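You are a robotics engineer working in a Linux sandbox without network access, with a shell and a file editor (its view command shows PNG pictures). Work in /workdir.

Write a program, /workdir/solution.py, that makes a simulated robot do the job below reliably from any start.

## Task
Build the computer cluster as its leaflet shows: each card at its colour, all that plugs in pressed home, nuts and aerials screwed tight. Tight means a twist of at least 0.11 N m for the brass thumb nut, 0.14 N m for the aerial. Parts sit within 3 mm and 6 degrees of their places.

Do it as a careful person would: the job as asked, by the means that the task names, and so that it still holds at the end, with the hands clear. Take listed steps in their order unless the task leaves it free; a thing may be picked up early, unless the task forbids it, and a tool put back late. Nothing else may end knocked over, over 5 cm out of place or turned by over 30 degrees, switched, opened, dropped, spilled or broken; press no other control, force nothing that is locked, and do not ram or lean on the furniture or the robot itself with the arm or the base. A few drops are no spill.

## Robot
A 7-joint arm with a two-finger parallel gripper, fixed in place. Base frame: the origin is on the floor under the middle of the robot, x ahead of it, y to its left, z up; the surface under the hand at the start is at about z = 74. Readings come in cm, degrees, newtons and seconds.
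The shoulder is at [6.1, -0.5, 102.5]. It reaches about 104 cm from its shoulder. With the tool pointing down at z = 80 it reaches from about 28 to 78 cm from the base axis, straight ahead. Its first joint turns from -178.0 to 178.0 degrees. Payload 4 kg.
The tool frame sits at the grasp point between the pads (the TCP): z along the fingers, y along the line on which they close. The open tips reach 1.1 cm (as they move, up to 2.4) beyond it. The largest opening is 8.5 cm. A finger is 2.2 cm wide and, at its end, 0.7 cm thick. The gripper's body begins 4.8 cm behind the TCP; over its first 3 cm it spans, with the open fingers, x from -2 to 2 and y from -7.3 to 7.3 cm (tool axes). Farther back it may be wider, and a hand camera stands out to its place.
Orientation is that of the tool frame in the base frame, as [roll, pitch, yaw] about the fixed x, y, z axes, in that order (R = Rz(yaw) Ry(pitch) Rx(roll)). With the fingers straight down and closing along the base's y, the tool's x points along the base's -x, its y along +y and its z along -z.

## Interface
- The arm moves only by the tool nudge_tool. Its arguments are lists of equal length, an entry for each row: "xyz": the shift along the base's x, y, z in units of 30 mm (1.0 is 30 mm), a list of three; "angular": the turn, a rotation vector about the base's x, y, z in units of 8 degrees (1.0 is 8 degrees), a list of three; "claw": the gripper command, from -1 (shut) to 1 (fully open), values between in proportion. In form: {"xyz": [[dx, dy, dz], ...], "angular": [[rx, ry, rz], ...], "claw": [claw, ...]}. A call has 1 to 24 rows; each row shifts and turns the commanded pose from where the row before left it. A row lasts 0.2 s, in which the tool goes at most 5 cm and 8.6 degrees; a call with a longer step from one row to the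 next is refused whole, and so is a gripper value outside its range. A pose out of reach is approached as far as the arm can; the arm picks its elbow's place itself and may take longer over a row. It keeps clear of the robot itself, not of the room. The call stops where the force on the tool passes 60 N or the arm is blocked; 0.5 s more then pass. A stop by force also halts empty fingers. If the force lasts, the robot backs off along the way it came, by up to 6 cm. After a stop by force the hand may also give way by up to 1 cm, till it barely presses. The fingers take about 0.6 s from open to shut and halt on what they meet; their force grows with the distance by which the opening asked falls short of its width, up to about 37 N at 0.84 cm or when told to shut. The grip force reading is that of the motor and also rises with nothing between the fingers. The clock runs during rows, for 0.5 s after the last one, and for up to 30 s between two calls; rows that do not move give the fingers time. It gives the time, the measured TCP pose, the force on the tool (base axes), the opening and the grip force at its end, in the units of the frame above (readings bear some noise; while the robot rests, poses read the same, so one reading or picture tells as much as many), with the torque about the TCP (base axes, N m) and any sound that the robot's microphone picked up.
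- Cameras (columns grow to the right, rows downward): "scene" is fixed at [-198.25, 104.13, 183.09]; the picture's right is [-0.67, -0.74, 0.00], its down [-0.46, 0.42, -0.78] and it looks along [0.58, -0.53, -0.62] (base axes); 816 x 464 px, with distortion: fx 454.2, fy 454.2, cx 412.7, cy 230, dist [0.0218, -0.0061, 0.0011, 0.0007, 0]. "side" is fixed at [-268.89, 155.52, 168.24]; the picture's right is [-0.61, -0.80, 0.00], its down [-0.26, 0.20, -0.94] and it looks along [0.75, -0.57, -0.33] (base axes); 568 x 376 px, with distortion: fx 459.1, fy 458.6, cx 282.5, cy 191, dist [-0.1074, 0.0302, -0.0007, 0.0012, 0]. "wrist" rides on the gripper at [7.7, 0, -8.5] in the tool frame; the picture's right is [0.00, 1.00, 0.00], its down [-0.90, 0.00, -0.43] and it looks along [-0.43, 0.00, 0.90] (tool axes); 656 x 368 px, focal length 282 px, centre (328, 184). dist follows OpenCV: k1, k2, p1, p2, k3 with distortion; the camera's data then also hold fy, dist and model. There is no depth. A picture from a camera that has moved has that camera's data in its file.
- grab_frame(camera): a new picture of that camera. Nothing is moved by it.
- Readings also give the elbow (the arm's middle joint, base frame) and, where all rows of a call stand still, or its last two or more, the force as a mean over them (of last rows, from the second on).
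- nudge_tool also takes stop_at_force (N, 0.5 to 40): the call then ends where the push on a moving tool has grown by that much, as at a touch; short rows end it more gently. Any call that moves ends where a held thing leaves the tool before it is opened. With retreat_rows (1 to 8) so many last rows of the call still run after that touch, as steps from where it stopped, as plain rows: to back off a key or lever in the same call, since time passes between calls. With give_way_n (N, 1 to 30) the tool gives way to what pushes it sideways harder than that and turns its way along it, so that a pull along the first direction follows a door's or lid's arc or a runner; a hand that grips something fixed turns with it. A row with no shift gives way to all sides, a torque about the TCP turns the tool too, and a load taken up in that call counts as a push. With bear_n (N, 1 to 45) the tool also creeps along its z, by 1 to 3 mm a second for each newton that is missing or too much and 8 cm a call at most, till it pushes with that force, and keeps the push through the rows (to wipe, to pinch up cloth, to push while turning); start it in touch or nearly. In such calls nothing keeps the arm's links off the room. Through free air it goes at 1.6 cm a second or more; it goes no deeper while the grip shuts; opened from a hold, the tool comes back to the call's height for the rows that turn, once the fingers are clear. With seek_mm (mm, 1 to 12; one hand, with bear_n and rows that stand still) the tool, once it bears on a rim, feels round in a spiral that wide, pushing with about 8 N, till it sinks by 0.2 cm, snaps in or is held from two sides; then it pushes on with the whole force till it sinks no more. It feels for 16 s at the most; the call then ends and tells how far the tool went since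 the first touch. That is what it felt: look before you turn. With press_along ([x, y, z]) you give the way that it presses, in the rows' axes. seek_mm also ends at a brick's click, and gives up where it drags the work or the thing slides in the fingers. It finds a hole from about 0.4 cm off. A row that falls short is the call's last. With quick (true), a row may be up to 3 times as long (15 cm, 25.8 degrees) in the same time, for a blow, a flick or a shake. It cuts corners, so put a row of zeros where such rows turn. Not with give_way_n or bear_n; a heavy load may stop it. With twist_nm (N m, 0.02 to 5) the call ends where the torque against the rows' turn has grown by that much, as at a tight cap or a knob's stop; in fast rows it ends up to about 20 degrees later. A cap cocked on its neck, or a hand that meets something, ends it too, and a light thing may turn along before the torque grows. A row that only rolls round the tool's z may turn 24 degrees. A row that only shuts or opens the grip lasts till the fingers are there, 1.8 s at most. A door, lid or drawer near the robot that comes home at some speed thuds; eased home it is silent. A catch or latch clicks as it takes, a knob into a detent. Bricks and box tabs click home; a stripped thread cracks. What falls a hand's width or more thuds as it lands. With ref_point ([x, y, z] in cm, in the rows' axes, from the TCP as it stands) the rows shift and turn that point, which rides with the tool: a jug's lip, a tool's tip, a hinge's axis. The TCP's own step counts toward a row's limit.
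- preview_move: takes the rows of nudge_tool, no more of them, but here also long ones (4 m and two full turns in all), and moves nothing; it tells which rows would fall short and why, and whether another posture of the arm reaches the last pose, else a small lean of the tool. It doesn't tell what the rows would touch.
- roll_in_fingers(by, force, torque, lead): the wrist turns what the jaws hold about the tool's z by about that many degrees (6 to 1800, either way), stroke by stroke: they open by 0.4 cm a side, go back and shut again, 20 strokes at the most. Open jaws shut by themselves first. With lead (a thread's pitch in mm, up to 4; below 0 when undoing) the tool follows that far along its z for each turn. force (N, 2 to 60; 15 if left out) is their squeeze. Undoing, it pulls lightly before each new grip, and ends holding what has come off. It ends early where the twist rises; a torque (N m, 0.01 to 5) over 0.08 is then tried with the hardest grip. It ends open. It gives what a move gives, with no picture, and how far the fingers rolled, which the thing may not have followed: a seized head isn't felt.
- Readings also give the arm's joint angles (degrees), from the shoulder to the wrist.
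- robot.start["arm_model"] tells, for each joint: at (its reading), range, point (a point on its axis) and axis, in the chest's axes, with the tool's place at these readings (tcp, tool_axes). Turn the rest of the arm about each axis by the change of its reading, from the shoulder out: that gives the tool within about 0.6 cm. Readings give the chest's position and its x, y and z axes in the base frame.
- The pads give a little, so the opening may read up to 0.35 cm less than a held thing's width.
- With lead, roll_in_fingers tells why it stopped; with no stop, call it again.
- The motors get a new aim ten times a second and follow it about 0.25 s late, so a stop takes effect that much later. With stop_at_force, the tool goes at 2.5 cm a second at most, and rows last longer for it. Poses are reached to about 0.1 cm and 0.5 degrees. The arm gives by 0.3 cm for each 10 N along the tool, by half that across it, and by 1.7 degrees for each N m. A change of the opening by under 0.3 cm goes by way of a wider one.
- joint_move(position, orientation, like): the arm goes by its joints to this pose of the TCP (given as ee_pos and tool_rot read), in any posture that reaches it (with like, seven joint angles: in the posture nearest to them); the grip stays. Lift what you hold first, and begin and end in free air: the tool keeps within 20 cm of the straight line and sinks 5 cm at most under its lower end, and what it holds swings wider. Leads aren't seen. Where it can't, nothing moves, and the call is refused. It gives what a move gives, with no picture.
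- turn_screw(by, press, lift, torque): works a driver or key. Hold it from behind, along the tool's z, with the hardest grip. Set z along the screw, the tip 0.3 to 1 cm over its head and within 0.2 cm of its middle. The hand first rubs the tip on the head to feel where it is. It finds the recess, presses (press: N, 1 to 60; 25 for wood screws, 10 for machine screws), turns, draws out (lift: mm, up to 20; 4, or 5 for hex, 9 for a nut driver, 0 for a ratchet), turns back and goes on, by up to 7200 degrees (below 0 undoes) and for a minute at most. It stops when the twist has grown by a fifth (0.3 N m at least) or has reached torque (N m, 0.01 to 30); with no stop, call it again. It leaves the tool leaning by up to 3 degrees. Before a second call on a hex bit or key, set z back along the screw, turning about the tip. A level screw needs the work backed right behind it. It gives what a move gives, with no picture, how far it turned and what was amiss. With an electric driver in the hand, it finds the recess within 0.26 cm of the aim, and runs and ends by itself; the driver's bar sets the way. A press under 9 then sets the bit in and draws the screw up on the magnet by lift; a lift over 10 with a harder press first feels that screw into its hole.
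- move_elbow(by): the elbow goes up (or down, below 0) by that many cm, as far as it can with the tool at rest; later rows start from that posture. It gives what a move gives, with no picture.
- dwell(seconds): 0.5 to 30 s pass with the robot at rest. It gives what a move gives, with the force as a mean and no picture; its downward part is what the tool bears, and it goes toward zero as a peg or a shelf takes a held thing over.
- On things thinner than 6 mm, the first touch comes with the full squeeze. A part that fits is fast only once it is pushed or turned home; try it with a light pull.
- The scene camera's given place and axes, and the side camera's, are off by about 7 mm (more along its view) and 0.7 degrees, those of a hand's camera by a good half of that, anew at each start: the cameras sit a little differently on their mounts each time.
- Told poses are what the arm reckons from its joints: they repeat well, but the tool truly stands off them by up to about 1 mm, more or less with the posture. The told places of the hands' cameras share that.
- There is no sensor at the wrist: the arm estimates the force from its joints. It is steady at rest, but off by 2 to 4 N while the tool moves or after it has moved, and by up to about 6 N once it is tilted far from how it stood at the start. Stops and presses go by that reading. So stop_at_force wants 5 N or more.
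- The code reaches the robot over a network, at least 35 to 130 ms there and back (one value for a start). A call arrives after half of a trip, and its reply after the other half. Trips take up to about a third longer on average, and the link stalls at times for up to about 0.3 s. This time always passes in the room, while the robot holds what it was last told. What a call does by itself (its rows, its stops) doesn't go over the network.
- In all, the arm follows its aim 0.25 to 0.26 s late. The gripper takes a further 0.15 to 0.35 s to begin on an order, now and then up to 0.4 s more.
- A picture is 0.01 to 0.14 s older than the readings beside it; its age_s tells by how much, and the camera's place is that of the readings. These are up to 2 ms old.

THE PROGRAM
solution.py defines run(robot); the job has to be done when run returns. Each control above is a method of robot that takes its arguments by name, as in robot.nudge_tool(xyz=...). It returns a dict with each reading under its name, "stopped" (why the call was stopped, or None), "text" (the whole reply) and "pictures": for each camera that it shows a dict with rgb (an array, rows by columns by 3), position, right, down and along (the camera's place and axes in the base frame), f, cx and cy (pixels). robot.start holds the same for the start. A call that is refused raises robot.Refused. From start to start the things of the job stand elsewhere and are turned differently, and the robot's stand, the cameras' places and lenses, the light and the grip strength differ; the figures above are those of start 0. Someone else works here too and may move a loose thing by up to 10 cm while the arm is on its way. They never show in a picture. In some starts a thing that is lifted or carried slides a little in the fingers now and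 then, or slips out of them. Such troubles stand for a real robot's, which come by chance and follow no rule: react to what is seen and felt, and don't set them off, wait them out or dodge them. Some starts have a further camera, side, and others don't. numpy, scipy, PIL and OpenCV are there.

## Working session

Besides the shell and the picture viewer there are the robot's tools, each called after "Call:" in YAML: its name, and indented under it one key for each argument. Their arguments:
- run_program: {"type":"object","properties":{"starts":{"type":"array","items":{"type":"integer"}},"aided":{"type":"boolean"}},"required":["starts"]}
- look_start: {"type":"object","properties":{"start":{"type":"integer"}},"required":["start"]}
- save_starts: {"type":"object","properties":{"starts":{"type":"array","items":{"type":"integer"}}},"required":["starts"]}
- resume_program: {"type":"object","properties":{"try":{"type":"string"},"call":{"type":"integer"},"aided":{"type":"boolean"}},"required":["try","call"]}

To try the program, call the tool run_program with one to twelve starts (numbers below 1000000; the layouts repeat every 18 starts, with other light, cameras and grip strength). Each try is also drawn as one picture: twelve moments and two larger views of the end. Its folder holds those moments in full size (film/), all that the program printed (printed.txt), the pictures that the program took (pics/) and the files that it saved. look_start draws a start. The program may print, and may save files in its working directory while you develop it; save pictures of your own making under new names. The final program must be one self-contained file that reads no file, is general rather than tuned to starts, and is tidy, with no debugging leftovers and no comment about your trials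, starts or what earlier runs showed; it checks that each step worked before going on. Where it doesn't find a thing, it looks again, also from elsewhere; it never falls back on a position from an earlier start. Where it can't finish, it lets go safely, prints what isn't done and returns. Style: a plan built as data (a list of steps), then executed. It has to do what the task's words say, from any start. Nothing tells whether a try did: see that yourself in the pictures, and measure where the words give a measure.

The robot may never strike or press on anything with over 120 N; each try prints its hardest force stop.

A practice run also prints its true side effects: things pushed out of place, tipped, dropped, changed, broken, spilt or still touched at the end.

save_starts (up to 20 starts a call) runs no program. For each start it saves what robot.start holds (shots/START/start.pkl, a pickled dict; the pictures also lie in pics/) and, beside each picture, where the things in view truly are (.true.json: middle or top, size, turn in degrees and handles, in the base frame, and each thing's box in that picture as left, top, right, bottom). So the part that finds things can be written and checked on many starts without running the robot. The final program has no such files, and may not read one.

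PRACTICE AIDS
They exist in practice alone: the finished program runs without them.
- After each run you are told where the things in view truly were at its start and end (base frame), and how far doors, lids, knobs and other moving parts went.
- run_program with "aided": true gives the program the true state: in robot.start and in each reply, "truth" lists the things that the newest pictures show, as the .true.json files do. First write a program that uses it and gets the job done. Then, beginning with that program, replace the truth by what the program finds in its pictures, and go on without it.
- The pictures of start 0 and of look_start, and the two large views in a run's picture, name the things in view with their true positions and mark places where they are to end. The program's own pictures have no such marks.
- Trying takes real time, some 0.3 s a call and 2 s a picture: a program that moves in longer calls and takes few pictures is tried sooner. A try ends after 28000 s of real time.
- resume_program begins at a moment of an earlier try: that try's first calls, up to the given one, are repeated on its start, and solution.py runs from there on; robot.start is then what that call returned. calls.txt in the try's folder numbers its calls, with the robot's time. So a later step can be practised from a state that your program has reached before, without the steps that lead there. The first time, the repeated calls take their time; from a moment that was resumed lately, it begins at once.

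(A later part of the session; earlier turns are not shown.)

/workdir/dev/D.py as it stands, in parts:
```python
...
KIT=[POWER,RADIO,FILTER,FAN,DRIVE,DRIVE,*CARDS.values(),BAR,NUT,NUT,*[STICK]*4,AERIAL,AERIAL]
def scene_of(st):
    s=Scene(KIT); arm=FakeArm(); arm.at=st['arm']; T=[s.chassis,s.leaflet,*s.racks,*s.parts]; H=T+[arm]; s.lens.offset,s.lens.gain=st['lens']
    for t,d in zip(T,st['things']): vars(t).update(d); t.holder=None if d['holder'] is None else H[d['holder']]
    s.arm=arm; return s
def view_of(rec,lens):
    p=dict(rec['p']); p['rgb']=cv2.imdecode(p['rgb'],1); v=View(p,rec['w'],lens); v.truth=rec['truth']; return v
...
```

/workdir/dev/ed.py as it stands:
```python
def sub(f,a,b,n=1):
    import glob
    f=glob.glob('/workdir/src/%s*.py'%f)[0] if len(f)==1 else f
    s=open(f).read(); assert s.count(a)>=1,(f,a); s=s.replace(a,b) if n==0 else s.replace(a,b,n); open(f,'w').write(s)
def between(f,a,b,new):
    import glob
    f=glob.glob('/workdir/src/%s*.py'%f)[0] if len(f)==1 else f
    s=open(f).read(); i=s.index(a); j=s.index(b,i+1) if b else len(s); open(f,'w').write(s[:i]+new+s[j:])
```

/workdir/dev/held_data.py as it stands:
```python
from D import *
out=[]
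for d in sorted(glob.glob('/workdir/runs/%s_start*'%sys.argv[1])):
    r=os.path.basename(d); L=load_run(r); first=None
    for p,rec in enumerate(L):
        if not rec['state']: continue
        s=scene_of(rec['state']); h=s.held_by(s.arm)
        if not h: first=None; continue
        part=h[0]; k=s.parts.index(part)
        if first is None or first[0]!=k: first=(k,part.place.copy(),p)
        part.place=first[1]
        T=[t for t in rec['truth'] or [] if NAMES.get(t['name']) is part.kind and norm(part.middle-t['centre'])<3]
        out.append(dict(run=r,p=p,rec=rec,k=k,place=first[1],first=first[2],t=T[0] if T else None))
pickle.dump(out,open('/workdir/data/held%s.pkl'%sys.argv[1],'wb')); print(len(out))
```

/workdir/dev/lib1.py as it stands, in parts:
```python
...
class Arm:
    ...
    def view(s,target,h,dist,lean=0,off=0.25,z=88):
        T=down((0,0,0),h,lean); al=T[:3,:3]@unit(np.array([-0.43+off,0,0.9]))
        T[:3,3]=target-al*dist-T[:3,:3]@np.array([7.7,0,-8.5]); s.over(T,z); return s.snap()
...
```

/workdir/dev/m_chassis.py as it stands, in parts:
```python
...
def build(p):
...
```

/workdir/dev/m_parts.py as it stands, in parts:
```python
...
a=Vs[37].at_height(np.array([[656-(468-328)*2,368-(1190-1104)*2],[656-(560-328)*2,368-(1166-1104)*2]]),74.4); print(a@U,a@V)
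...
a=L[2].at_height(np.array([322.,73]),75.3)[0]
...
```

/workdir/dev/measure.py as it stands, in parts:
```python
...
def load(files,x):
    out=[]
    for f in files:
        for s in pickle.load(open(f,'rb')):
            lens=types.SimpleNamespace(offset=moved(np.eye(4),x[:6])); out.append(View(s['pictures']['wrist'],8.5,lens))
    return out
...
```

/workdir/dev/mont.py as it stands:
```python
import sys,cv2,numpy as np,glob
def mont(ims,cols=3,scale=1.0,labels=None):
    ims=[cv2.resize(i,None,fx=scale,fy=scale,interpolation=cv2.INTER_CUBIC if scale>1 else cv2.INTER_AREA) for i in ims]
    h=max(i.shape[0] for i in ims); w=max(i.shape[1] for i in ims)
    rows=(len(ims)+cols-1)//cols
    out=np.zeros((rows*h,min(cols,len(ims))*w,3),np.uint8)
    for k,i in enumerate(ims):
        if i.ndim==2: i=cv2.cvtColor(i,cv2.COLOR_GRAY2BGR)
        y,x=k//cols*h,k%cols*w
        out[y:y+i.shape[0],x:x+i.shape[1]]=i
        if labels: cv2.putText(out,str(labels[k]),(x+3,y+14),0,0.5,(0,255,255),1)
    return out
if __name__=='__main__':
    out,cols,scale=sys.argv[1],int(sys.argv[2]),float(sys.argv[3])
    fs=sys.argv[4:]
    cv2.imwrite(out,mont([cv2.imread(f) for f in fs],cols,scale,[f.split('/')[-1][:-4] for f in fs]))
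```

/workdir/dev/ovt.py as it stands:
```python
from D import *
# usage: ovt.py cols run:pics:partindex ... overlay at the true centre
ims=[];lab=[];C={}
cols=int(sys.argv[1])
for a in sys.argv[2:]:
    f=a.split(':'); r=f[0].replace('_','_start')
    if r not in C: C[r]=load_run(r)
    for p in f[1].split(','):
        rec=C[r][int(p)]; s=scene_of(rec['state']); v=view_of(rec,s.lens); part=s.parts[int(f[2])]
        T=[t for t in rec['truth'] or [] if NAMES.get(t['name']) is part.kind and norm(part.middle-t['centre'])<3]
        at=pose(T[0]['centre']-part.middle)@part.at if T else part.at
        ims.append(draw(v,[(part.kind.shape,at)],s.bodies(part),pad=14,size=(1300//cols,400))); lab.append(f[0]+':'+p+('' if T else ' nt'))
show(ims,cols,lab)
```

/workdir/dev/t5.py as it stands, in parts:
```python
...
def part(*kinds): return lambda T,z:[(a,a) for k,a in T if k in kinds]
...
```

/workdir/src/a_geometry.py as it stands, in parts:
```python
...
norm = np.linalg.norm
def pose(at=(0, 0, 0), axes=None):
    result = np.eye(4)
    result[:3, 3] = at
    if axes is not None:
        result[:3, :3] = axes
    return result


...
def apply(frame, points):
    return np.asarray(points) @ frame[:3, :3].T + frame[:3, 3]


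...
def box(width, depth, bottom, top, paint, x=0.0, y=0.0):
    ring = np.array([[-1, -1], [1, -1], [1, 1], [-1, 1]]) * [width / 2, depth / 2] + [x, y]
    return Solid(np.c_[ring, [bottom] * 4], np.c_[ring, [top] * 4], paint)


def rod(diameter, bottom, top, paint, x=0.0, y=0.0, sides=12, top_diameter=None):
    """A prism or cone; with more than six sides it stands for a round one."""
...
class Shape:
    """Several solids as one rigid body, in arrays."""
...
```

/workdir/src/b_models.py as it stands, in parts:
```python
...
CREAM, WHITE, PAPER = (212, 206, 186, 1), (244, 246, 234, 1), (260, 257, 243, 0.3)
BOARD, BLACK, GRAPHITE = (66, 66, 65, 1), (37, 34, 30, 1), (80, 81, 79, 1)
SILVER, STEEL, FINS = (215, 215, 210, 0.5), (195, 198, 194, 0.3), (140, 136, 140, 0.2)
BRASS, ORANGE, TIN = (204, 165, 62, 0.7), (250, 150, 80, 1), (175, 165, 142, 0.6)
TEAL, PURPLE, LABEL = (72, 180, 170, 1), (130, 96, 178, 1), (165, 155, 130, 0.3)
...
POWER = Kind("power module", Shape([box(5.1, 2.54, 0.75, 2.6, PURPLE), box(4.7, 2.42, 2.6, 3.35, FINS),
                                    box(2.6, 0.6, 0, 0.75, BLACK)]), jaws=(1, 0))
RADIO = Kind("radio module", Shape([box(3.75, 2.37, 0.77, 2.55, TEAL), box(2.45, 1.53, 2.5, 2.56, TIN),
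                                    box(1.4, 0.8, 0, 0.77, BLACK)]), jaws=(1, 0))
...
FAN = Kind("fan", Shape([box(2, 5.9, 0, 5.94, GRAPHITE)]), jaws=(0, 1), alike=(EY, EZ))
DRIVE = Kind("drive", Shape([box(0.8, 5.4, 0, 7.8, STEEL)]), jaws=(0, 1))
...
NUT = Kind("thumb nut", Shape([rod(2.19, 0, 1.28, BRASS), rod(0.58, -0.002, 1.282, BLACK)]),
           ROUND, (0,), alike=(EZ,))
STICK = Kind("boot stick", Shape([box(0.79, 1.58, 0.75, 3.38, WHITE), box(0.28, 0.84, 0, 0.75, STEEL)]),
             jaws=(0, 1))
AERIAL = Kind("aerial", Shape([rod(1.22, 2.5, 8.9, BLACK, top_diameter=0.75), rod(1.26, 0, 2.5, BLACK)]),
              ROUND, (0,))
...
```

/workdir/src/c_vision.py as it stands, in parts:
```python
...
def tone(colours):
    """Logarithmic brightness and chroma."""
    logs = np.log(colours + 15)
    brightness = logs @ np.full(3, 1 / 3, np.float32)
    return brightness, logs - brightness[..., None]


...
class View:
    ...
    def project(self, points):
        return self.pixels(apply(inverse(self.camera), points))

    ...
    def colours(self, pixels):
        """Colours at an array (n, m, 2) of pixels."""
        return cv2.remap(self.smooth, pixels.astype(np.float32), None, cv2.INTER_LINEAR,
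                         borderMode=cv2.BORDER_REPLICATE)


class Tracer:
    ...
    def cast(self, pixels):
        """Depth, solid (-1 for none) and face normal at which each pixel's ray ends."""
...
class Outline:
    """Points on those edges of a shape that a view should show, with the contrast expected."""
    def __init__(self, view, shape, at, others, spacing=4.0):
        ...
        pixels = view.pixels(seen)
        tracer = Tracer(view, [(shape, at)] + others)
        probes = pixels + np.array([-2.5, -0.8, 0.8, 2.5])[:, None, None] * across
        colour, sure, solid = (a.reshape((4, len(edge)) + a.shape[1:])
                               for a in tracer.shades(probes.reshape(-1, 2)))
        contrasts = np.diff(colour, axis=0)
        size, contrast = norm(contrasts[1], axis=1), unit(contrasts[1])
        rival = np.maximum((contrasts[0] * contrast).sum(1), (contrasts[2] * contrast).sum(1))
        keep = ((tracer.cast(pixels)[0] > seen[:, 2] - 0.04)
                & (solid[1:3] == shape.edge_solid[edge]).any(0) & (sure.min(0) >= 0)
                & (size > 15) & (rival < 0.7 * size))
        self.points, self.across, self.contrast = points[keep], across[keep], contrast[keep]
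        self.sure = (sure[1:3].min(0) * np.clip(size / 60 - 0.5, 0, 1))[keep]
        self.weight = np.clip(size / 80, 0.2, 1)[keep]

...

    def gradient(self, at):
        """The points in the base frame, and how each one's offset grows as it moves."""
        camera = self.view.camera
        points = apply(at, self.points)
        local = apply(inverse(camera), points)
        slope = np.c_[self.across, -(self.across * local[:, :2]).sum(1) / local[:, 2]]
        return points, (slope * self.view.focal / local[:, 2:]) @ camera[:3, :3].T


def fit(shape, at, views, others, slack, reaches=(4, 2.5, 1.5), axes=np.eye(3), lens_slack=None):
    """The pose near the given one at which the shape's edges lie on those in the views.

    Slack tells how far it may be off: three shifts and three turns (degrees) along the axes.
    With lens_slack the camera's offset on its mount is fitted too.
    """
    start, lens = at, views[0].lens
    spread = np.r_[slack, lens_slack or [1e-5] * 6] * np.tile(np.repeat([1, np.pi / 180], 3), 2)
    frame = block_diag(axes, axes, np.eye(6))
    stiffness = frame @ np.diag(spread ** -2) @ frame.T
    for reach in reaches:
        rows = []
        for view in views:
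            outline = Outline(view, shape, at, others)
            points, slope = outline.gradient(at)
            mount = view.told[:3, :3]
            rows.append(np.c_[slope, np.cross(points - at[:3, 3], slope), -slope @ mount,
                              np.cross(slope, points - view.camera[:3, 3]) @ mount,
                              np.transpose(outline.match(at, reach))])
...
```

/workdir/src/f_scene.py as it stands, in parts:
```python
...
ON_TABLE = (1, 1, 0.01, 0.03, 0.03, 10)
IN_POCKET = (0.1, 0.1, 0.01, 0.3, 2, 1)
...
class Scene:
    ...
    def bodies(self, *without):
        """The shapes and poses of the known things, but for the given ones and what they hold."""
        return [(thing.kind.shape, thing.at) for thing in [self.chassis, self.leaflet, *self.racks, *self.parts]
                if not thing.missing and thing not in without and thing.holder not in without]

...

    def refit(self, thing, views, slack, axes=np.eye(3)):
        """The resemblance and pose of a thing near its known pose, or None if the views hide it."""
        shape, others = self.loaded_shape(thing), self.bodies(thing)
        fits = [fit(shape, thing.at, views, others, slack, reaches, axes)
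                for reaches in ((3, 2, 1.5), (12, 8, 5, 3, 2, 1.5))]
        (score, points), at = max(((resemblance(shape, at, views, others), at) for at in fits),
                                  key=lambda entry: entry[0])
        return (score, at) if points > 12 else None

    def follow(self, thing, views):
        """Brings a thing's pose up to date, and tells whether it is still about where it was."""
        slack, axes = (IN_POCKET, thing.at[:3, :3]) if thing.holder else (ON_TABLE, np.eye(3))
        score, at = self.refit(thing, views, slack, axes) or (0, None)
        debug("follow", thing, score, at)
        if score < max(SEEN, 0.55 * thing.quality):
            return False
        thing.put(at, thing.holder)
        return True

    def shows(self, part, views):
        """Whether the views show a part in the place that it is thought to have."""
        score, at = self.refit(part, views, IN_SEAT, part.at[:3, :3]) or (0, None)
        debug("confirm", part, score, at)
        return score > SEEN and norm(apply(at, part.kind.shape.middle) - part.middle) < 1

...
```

View /workdir/v/a.png

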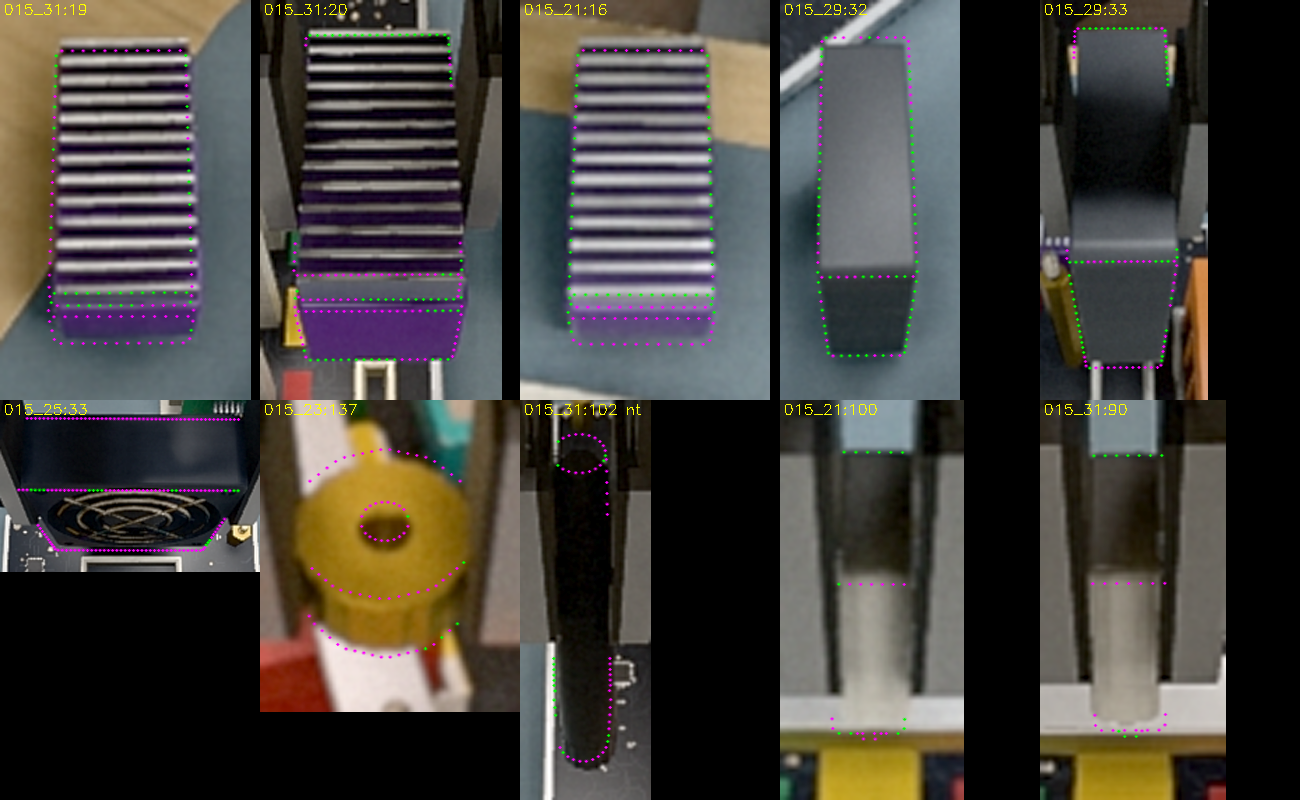

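```bash
cd /workdir/dev && rm -rf /tmp/src_v2 && cp -r ../src /tmp/src_v2 && cat > e1.py <<'E'
from ed import *
between('c','''        keep = ((tracer.cast''','''    def gradient''','''        inner = solid[1:3] == shape.edge_solid[edge]
        keep = ((tracer.cast(pixels)[0] > seen[:, 2] - 0.04) & inner.any(0) & (sure.min(0) >= 0)
                & (size > 15) & (rival < 0.7 * size))
        inward = np.where(inner[1], 1, -1)[:, None]
        self.points, self.across, self.contrast = points[keep], (across * inward)[keep], (contrast * inward)[keep]
        self.paints = shape.paints[shape.edge_solid[edge[keep]]]
        self.sure = (sure[1:3].min(0) * np.clip(size / 60 - 0.5, 0, 1))[keep]
        self.weight = np.clip(size / 80, 0.2, 1)[keep] * np.where(self.paints[:, 3] > FINS[3], 1, 0.3)

    def match(self, at, reach):
        """Offset (pixels) from each point to the likeliest edge within reach, and its weight."""
        if not len(self.points):
            return np.zeros(0), np.zeros(0)
        steps = np.arange(-reach - 1, reach + 1.1, 0.5)
        line = self.view.project(apply(at, self.points))[:, None] + steps[:, None] * self.across[:, None]
        along = self.across[:, None, ::-1] * [-1, 1]
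        profile = sum(self.view.colours(line + k * along) for k in (-1.2, 0, 1.2)) / 3
        slope = profile[:, 2:] - profile[:, :-2]
        size, sure = norm(slope, axis=2), self.sure[:, None]
        agreement = np.einsum("nsk,nk->ns", slope, self.contrast) / (size + 1e-6)
        strength = size * (1 - sure + sure * np.clip(0.4 + 1.5 * agreement, 0, 1))
        left, middle, right, steps = strength[:, :-2], strength[:, 1:-1], strength[:, 2:], steps[2:-2]
        clarity = np.where((middle >= left) & (middle > right) & (middle > 5), middle / (middle + 15), 0)
        hue = tone(self.paints[:, None, :3])[1]
        vivid = norm(hue[:, 0], axis=1) > 0.3
        tint = (tone(profile[vivid, 4:])[1] * hue[vivid]).sum(2) / (hue[vivid] ** 2).sum(2)
        clarity[vivid] *= np.clip(2 * tint, 0.15, 1)
        best = (clarity * np.exp(-(steps / reach) ** 2)).argmax(1)
        left, middle, right, clarity = (a[np.arange(len(best)), best] for a in (left, middle, right, clarity))
        fine = 0.25 * (right - left) / np.maximum(2 * middle - left - right, 1e-6)
        return steps[best] + np.clip(fine, -0.25, 0.25), clarity * self.weight

''')
sub('c','''axes=np.eye(3), lens_slack=None):
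    """The pose near the given one at which the shape's edges lie on those in the views.

    Slack tells how far it may be off: three shifts and three turns (degrees) along the axes.
    With lens_slack the camera's offset on its mount is fitted too.
    """
    start, lens = at, views[0].lens
    spread = np.r_[slack, lens_slack or [1e-5] * 6] * np.tile(np.repeat([1, np.pi / 180], 3), 2)
    frame = block_diag(axes, axes, np.eye(6))
    stiffness = frame @ np.diag(spread ** -2) @ frame.T
''','''pivot=None, guess=None, lens_slack=None):
    """The pose near the given one at which the shape's edges lie on those in the views.

    Slack tells how far it may be off: three shifts and three turns (degrees) of the pivot,
    a frame that moves with it. The search begins at the guess, if there is one.
    With lens_slack the camera's offset on its mount is fitted too.
    """
    start, at, lens = at, at if guess is None else guess, views[0].lens
    pivot = pose(start[:3, 3]) if pivot is None else pivot
    spread = np.r_[slack, lens_slack or [1e-5] * 6] * np.tile(np.repeat([1, np.pi / 180], 3), 2)
    frame = block_diag(pivot[:3, :3], pivot[:3, :3], np.eye(6))
    frame[3:6, :3] = np.cross(pivot[:3, 3] - start[:3, 3], pivot[:3, :3], axis=0)
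    stiffness = frame @ np.diag(spread ** -2) @ frame.T
''')
sub('f','''slack, axes=np.eye(3)):''','''slack, pivot=None):''')
sub('f','''slack, reaches, axes)
                for''','''slack, reaches, pivot)
                for''')
sub('f','''        slack, axes = (IN_POCKET, thing.at[:3, :3]) if thing.holder else (ON_TABLE, np.eye(3))
        score, at = self.refit(thing, views, slack, axes) or (0, None)''','''        slack, pivot = (IN_POCKET, thing.at) if thing.holder else (ON_TABLE, None)
        score, at = self.refit(thing, views, slack, pivot) or (0, None)''')
sub('f','IN_SEAT, part.at[:3, :3])','IN_SEAT, part.at)')
E
python e1.py; cat m_parts.py | head -70; cat measure.py | head -70
```

```text
from measure import *
x=np.load('x11b.npy')
Vs=load(['/workdir/runs/004_start11/shots.pkl','/workdir/runs/003_start11/shots.pkl'],x); L=load(['/workdir/runs/005_start11/shots.pkl'],x)
NS=lambda p:types.SimpleNamespace(**p)
def at(u,v,z=0,yaw=-45): return pose(uvz(u,v,74+z))@turn(EZ,yaw)
ims=[]
def job(name,build,par,vs,showv,free=None,scale=3,**kw):
    print(name); fit_params(build,par,vs,free,reaches=(6,5,4,3,3,2,2,1.5,1.5),**kw); B=build(par)
    for v in showv: ims.append(draw(v,[(Outline(v,s,a,[hand(v)]+B[:i]+B[i+1:],3),a) for i,(s,a) in enumerate(B)],scale))
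def cards(p):
    p=NS(p); R=[box(p.pw,p.pd,0,p.ph,CREAM,p.px,p.py)]; B=[]
    for k,c in enumerate((YELLOW,BLUE,RED,GREEN)):
        X=(k-1.5)*p.pitch; R+=pocket(p.sw,p.sd,p.wall,p.ph,p.sh,CREAM,X,0)
        S=[box(p.cw,p.cd,p.c0,p.c1,c,0,p.cy),box(p.hw,p.hd,p.c1,p.c1+.002,BLACK,p.hx,p.hy),box(.16,p.bd,0.7,p.c0,c)]
        B.append((Shape(S),at(p.u,p.v)@pose((X,0,0.42))@turn(EY,getattr(p,'t%d'%k))))
    return B+[(Shape(R),at(p.u,p.v))]
job('cards',cards,dict(u=-30.6,v=59.4,pw=15,pd=8.6,ph=.4,px=0,py=0,pitch=3.6,sw=.3,sd=6.5,wall=.3,sh=1.6,cw=1.6,cd=5.6,c0=6.5,c1=8.3,cy=0,hw=.4,hd=1,hx=0,hy=1.6,bd=6.4,t0=3,t1=3,t2=3,t3=3),Vs[21:27]+[Vs[63],Vs[56],Vs[14],Vs[6],L[26]],[Vs[24],Vs[63]])
def sticks(p):
    p=NS(p); R=[box(p.pw,p.pd,0,p.ph,CREAM,p.px,p.py)]; B=[]
    for k in range(4):
        X=(k-1.5)*p.pitch; R+=pocket(p.sw,p.sd,.3,p.ph,p.sh,CREAM,X,0)
        B.append((Shape([box(p.cw,p.cd,p.c0,p.c1,WHITE)]),at(p.u,p.v)@pose((X,0,0.5))))
    return B+[(Shape(R),at(p.u,p.v))]
job('sticks',sticks,dict(u=-30.5,v=39.9,pw=14,pd=2.8,ph=.4,px=0,py=0,pitch=3.4,sw=.35,sd=.9,sh=1.1,cw=.8,cd=1.6,c0=.65,c1=3.4),Vs[27:31]+[Vs[62],Vs[25],Vs[21],Vs[61]],[Vs[62]])
def drives(p):
    p=NS(p); R=[box(p.pw,p.pd,0,p.ph,CREAM,p.px,p.py)]; B=[]
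    for k in range(3):
        X=(k-1)*p.pitch; R+=pocket(p.sw,p.sd+.6*(k==2),.3,p.ph,p.sh,CREAM,X,0)
        B.append((Shape([box(p.fw,p.fd,0,p.f1,ORANGE) if k==2 else box(p.cw,p.cd,0,p.c1,STEEL)]),at(p.u,p.v)@pose((X,0,0.4))))
    return B+[(Shape(R),at(p.u,p.v))]
job('drives',drives,dict(u=21.3,v=61.4,pw=14.6,pd=8.4,ph=.4,px=1.2,py=0,pitch=4,sw=.9,sd=5.5,sh=1.6,cw=.8,cd=5.4,c1=7.8,fw=.8,fd=6,f1=7),Vs[31:37]+[Vs[64],Vs[65],Vs[38],Vs[39],Vs[58]],[Vs[64]])
def aer(p):
    p=NS(p); R=[box(p.pw,p.pd,0,p.ph,CREAM,p.px,p.py)]; B=[]
    for k in (-.5,.5):
        B.append((Shape([rod(p.d0,0,2.5,BLACK),rod(p.d0,2.5,p.h,BLACK,top_diameter=p.d1)]),at(p.u,p.v)@pose((k*p.pitch,0,0.4))))
    return B+[(Shape(R),at(p.u,p.v))]
job('aer',aer,dict(u=27,v=50.9,pw=7.4,pd=3.2,ph=.4,px=0,py=0,pitch=4,d0=1.3,d1=.75,h=8.9),Vs[33:40]+[Vs[64],Vs[65]],[Vs[65]])
def mrack(p):
    p=NS(p); R=[box(p.pw,p.pd,0,p.ph,CREAM)]+pocket(p.w1,p.d1,.3,p.ph,p.h,CREAM,p.x1)+pocket(p.w2,p.d2,.3,p.ph,p.h,CREAM,p.x2)
    return [(Shape(R),at(p.u,p.v))]
a=Vs[37].at_height(np.array([[656-(468-328)*2,368-(1190-1104)*2],[656-(560-328)*2,368-(1166-1104)*2]]),74.4); print(a@U,a@V)
job('mrack',mrack,dict(u=(a@U).mean(),v=(a@V).mean(),pw=abs(np.diff(a@U))[0],pd=4.6,ph=.4,w1=2.7,d1=.7,w2=1.5,d2=.9,h=1.2,x1=-4,x2=4),Vs[33:40]+[Vs[44],Vs[45],Vs[59]],[Vs[37]])
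def fan(p):
    p=NS(p); return [(Shape([box(p.w,p.d,0,p.h,DARK)]),at(p.u,p.v,0,p.yaw))]
job('fan',fan,dict(u=-9.2,v=67.35,yaw=-87,w=2,d=6,h=6),[Vs[k] for k in (1,5,7,15,17,18,47,48,56)],[Vs[47]])
def power(p):
    p=NS(p); return [(Shape([box(p.w,p.d,p.z0,p.z1,PURPLE),box(p.fw,p.fd,p.z1,p.z2,SILVER)]),at(p.u,p.v,0,p.yaw))]
job('power',power,dict(u=1.8,v=67.35,yaw=-67,w=5.2,d=2.6,z0=.75,z1=2.7,fw=4.9,fd=2.4,z2=3.35),[Vs[k] for k in (1,2,5,8,17,19,20,47,48,49,64)],[Vs[48]])
def radio(p):
    p=NS(p); return [(Shape([box(p.w,p.d,p.z0,p.z1,TEAL),box(p.fw,p.fd,p.z1,p.z1+.01,SILVER)]),at(p.u,p.v,0,p.yaw))]
job('radio',radio,dict(u=18.4,v=30.6,yaw=-111,w=3.8,d=2.4,z0=.75,z1=2.55,fw=2.4,fd=1.4),Vs[38:46],[Vs[45]])
def bar(p):
    p=NS(p); return [(Shape([box(p.w,p.d,0,p.z1,SILVER)]+[rod(p.D,p.z1,p.z1+.002,DARK,s*p.hx) for s in(-1,1)]),at(p.u,p.v,0,p.yaw))]
job('bar',bar,dict(u=-39.5,v=47.8,yaw=115,w=17.4,d=1.5,z1=.8,D=.6,hx=7.8),Vs[21:31]+Vs[61:64]+[L[27],L[28],L[31]],[L[31]])
def nut(p):
    p=NS(p); return [(Shape([rod(p.w,0,p.z1,BRASS),rod(p.D,p.z1,p.z1+.002,DARK)]),at(p.u,p.v,0))]
a=L[2].at_height(np.array([322.,73]),75.3)[0]
job('nut',nut,dict(u=a@U,v=a@V,w=2.15,z1=1.3,D=.6),L[2:5]+Vs[59:62],[L[3]])
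ims=[cv2.resize(i,None,fx=min(1,520/i.shape[1],400/i.shape[0]),fy=min(1,520/i.shape[1],400/i.shape[0]),interpolation=cv2.INTER_AREA) for i in ims]
cv2.imwrite('../v/a.png',mont(ims,3))
import pickle,sys,types
exec(open('/workdir/src/a_geometry.py').read())
BACKGROUND=(120,140,145,0.6)
exec(open('/workdir/src/c_vision.py').read())
from mont import mont
CREAM=(230,225,205,1); BOARD=(50,50,50,1); BLACK=(25,25,25,1); SILVER=(225,225,225,0.4); BRASS=(215,165,40,0.7); WHITE=(240,238,230,1)
RED=(200,50,50,1);YELLOW=(230,185,50,1);GREEN=(50,150,85,1);BLUE=(50,100,190,1); ORANGE=(240,125,50,1); TEAL=(50,170,160,1); PURPLE=(100,50,160,1); STEEL=(170,175,180,0.2); DARK=(70,70,72,1)
U=np.array([1,-1,0])/2**.5; V=np.array([1,1,0])/2**.5
def uvz(u,v,z): return U*u+V*v+EZ*z
def load(files,x):
    out=[]
    for f in files:
        for s in pickle.load(open(f,'rb')):
            lens=types.SimpleNamespace(offset=moved(np.eye(4),x[:6])); out.append(View(s['pictures']['wrist'],8.5,lens))
    return out
MASK=(0,0,0,-1)
HAND=Shape([box(2.8,3.6,-6,1.3,MASK,0,s*5.85) for s in(-1,1)]+[box(4.4,15,-9,-3.0,MASK)])
def hand(v): return (HAND,v.told@inverse(NOMINAL_MOUNT))
def draw(v,outs,scale=3,pad=12,flip=True,reach=2):
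    px=[v.project(apply(at,o.points)) for o,at in outs]; allp=np.vstack(px)
    if not len(allp): return np.zeros((10,10,3),np.uint8)
    lo=np.maximum(allp.min(0)-pad,0).astype(int); hi=(allp.max(0)+pad).astype(int)
    im=cv2.resize(v.rgb[lo[1]:hi[1],lo[0]:hi[0],::-1],None,fx=scale,fy=scale,interpolation=cv2.INTER_CUBIC)
    im=(255*(im/255.)**0.75).astype(np.uint8)
    for (o,at),p in zip(outs,px):
        off,w=o.match(at,reach)
        for q,a,b in zip(p,off,w):
            cv2.circle(im,tuple(np.round(((q-lo+.5)*scale-.5)*16).astype(int).tolist()),16,(0,255,0) if b>0 and abs(a)<.7 else (255,0,255),-1,cv2.LINE_AA,4)
    return np.ascontiguousarray(im[::-1,::-1]) if flip else im
def fit_params(build,par,views,free=None,others=lambda v:[],reaches=(5,4,3,2,2,1.5,1.5),view_sd=(0.03,0.0005),mount=False,sd=0.3,quiet=False):
    "build(par)->list of (shape,at)"
    free=free or list(par); n=len(free); nv=len(views)
    for v in views:
        if not hasattr(v,'d'): v.d=np.zeros(6); v.told0=v.told.copy()
    for reach in reaches:
        B=build(par); dB=[]
        for k in free:
            b=build({**par,k:par[k]+1e-3}); dB.append([(apply(a2,s2.edges)-apply(a,s.edges))/1e-3 for (s,a),(s2,a2) in zip(B,b)])
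        N=n+6+6*nv; H=np.zeros((N,N)); g=np.zeros(N); R=[]
        for j,v in enumerate(views):
            for bi,(s,at) in enumerate(B):
                o=Outline(v,s,at,[hand(v)]+others(v)+B[:bi]+B[bi+1:],3)
                if not len(o.points): continue
                off,w=o.match(at,reach); P,G=o.gradient(at); R.append(off[w>0])
                w=w/(1+(off/(0.25*reach))**2)/0.6**2
                Jp=np.array([((d[bi][o.edge,0]*(1-o.share[:,None])+d[bi][o.edge,1]*o.share[:,None])*G).sum(1) for d in dB]).T
                c=v.camera; Jv=-np.c_[G,np.cross(P-c[:3,3],G)]
                Jm=np.c_[Jv[:,:3]@v.told[:3,:3],Jv[:,3:]@v.told[:3,:3]]
                J=np.c_[Jp,Jm,Jv]; idx=np.r_[np.arange(n+6),n+6+6*j+np.arange(6)]
                H[np.ix_(idx,idx)]+=J.T@(J*w[:,None]); g[idx]+=J.T@(w*off)
        pv=1/np.repeat(view_sd,3)**2
        H+=np.diag(np.r_[np.full(n,1/sd**2),np.full(6,1 if mount else 1e14),np.tile(pv,nv)])
        g[n+6:]-=np.concatenate([v.d*pv for v in views])
        x=np.linalg.solve(H,g); S=np.sqrt(np.diag(np.linalg.inv(H)))
        for i,k in enumerate(free): par[k]+=x[i]
        for j,v in enumerate(views):
            v.d+=x[n+6+6*j:][:6]; v.told=moved(v.told0,v.d); v.lens.offset=moved(v.lens.offset,x[n:n+6])
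    if not quiet: print('med',np.median(abs(np.concatenate(R))).round(3),' '.join('%s=%.3f(%d)'%(k,par[k],S[i]*1000) for i,k in enumerate(free)))
    return par
def show(build,par,views,out,cols=3,scale=3,others=lambda v:[]):
    B=build(par)
    cv2.imwrite(out,mont([draw(v,[(Outline(v,s,at,[hand(v)]+others(v)+B[:i]+B[i+1:],3),at) for i,(s,at) in enumerate(B)],scale) for v in views],cols))
```

```bash
cd /workdir/dev && python held_data.py 014 && cat > u8.py <<'E'
from D import *
from scipy.optimize import minimize
H=pickle.load(open('/workdir/data/held015.pkl','rb'))+pickle.load(open('/workdir/data/held014.pkl','rb'))
def cases(kind):
    out=[]
    for h in H:
        if KIT[h['k']] is kind and h['p']-h['first']<2:
            s=scene_of(h['rec']['state']); part=s.parts[h['k']]; part.place=h['place']; out.append((s,part,view_of(h['rec'],s.lens)))
    return out[::max(1,len(out)//16)]
def job(kind,build,x0):
    C=cases(kind); x=np.array(x0,float)
    for reach in (5,4,3,3,2,2):
        A=np.eye(len(x))*10; b=np.zeros(len(x)); sh=build(x); dx=[]
        for s,part,v in C:
            at=fit(sh,part.at,[v],s.bodies(part),(0.3,0.05,0.001,0.01,0.01,0.01),(5,3,reach),pose(part.at[:3,3],s.arm.at[:3,:3])); dx.append((at-part.at)[:3,3]@s.arm.at[:3,0])
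            o=Outline(v,sh,at,s.bodies(part),2); off,w=o.match(at,reach); P,G=o.gradient(at); w=w/(1+(off/(0.4*reach))**2)
            E=sh.edges; d=E[:,1]-E[:,0]; t=np.clip(np.einsum('nek,ek->ne',o.points[:,None]-E[:,0],d)/(d*d).sum(1),0,1); e=norm(E[:,0]+t[...,None]*d-o.points[:,None],axis=2).argmin(1); t=t[np.arange(len(e)),e][:,None]
            J=[]
            for k in range(len(x)):
                D=(build(x+1e-3*np.eye(len(x))[k]).edges-E)/1e-3; J.append((((D[e,0]*(1-t)+D[e,1]*t)@at[:3,:3].T)*G).sum(1))
            J=np.array(J).T; N=G@s.arm.at[:3,:2]; W=np.diag(w); Wp=W-W@N@np.linalg.solve(N.T@W@N+np.eye(2)*300,N.T@W)
            A+=J.T@Wp@J; b+=J.T@Wp@off
        x+=np.linalg.solve(A,b)
    print(kind.name,len(C),x,'dx',np.mean(dx).round(2),np.std(dx).round(2))
job(NUT,lambda x:Shape([rod(x[0],x[1],x[2],BRASS),rod(x[3],0,x[2]+.002,BLACK)]),(2.19,0,1.28,.58))
job(STICK,lambda x:Shape([box(x[0],x[1],x[2],x[3],WHITE),box(0.28,0.84,0,x[2],STEEL)]),(.79,1.58,.75,3.38))
job(STICK,lambda x:Shape([box(x[0],x[1],.75,3.38,WHITE),box(0.28,0.84,0,.75,STEEL)]),(.79,1.58))
job(AERIAL,lambda x:Shape([rod(1.22, 2.5, 8.9, BLACK, top_diameter=0.75), rod(x[0], 0, 2.5, BLACK)]),(1.26,))
job(FAN,lambda x:Shape([box(x[0],x[1],0,x[2],GRAPHITE)]),(2,5.9,5.94))
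job(POWER,lambda x:Shape([box(x[0],x[1],x[2],x[3], PURPLE), box(x[4], 2.42, x[3], x[5], FINS),box(2.6, 0.6, 0, 0.75, BLACK)]),(5.1,2.54,.75,2.6,4.7,3.35))
job(RADIO,lambda x:Shape([box(x[0],x[1],x[2],x[3], TEAL), box(x[4], x[5], 2.4, x[3]+.01, TIN),box(1.4, 0.8, 0, 0.77, BLACK)]),(3.75,2.37,.77,2.55,2.45,1.53))
job(DRIVE,lambda x:Shape([box(x[0],x[1],0,x[2],STEEL)]),(.8,5.4,7.8))
E
python u8.py
```

```text
69
thumb nut 18 [2.21  0.312 1.267 0.608] dx 0.0 0.12
boot stick 20 [0.743 1.469 0.599 3.364] dx -0.04 0.06
boot stick 20 [0.749 1.528] dx 0.01 0.06
aerial 22 [1.225] dx 0.1 0.15
fan 14 [1.992 5.871 5.9  ] dx -0.07 0.12
power module 18 [4.966 2.537 0.705 2.59  4.636 3.353] dx 0.05 0.07
radio module 16 [3.763 2.323 0.816 2.571 2.436 1.511] dx 0.03 0.1
drive 28 [0.794 5.382 7.743] dx -0.02 0.06
```

```bash
cd /workdir/dev && rm -f ../v/a.png; sed -i 's/pad=14,size=(1300\/\/cols,400)/pad=10,size=(1300\/\/cols,300)/' ovt.py; python ovt.py 6 015_29:66,68,69,70,71:11 015_21:77:12 015_25:77,79,81,82:11 015_31:78,79:11; grep -h "thumb nut" ../runs/015_start25/log.txt | sed -n '3,18p' | cut -c1-190; grep -h -A12 '"brass thumb nut"' ../shots/*/pics/*wrist*.true.json | tr -d ' \n' | cut -c1-300
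```

```text
 549 p71 c308 === STEP 11 thumb nut real 878 cpu 61 mem 259
 554 p73 c312 inspect thumb nut 0.65 at [35.08 33.87 74.64] [-0. -0.  1.] d [ 0.  0. -0.] [-0.   0.   1.3]  [0.65 0.6  0.65 0.6 ]
 554 p73 c312 plan thumb nut cost 0.72 w2.2 grip [ 0.   -0.    0.34] lean0 roll-3 open4.0 c0.00 | lean0 roll79 open4.0 c0.00 True
 557 p74 c314 follow thumb nut 0.66 d [-0.    0.04 -0.  ] [-0.  -0.  -0.4] 
 564 p74 c317 gripped thumb nut 2.19 2.15
 568 p74 c320 SETBACK thumb nut stopped in row 4: the held thing left the tool; the commanded pose is now the measured one
 582 p79 c331 inspect thumb nut 0.66 at [35.04 33.95 74.64] [-0. -0.  1.] d [-0.  0. -0.] [-0.   0.   2.4]  [0.66 0.58 0.66 0.58]
 582 p79 c331 plan thumb nut cost 0.72 w2.2 grip [ 0.   -0.    0.34] lean0 roll-3 open4.0 c0.00 | lean0 roll79 open4.0 c0.00 True
 586 p80 c333 follow thumb nut 0.66 d [ 0.02  0.02 -0.  ] [-0.  0.  0.] 
 593 p80 c336 gripped thumb nut 2.19 0.00
 601 p82 c343 inspect thumb nut 0.67 at [40.43 25.67 74.64] [-0.  0.  1.] d [ 0.    0.01 -0.  ] [0. 0. 1.]  [0.   0.   0.67 0.56]
 601 p82 c343 SETBACK thumb nut the fingers did not close on it as they should
 601 p82 c343 SETBACK thumb nut no grip was found for it
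 601 p82 c343 SKIPPED the thumb nut could not be put in
 601 p82 c343 === STEP 12 thumb nut real 1019 cpu 128 mem 259
 635 p84 c347 inspect thumb nut 0.78 at [40.44 25.69 74.64] [-0.  0.  1.] d [ 0. -0. -0.] [0.  0.  0.9]  [0.78 0.67 0.78 0.69]
{"time_s":0.0,"things":[{"name":"clusterchassis","centre":[52.3,36.8,79.6],"size":[30.4,18.4,11.2],"yaw":-45.0,"tilt":0,"foot_top_z":[74.0,85.2],"box":[337,55,557,255]},{"name":"dustfilter","centre":[79.1,22.1,77.9],"size":[0.8,6.0,7.0],"yaw":-45.0,"tilt":0,"foot_top_z":[74.4,81.4],"box":[336,286,36
```

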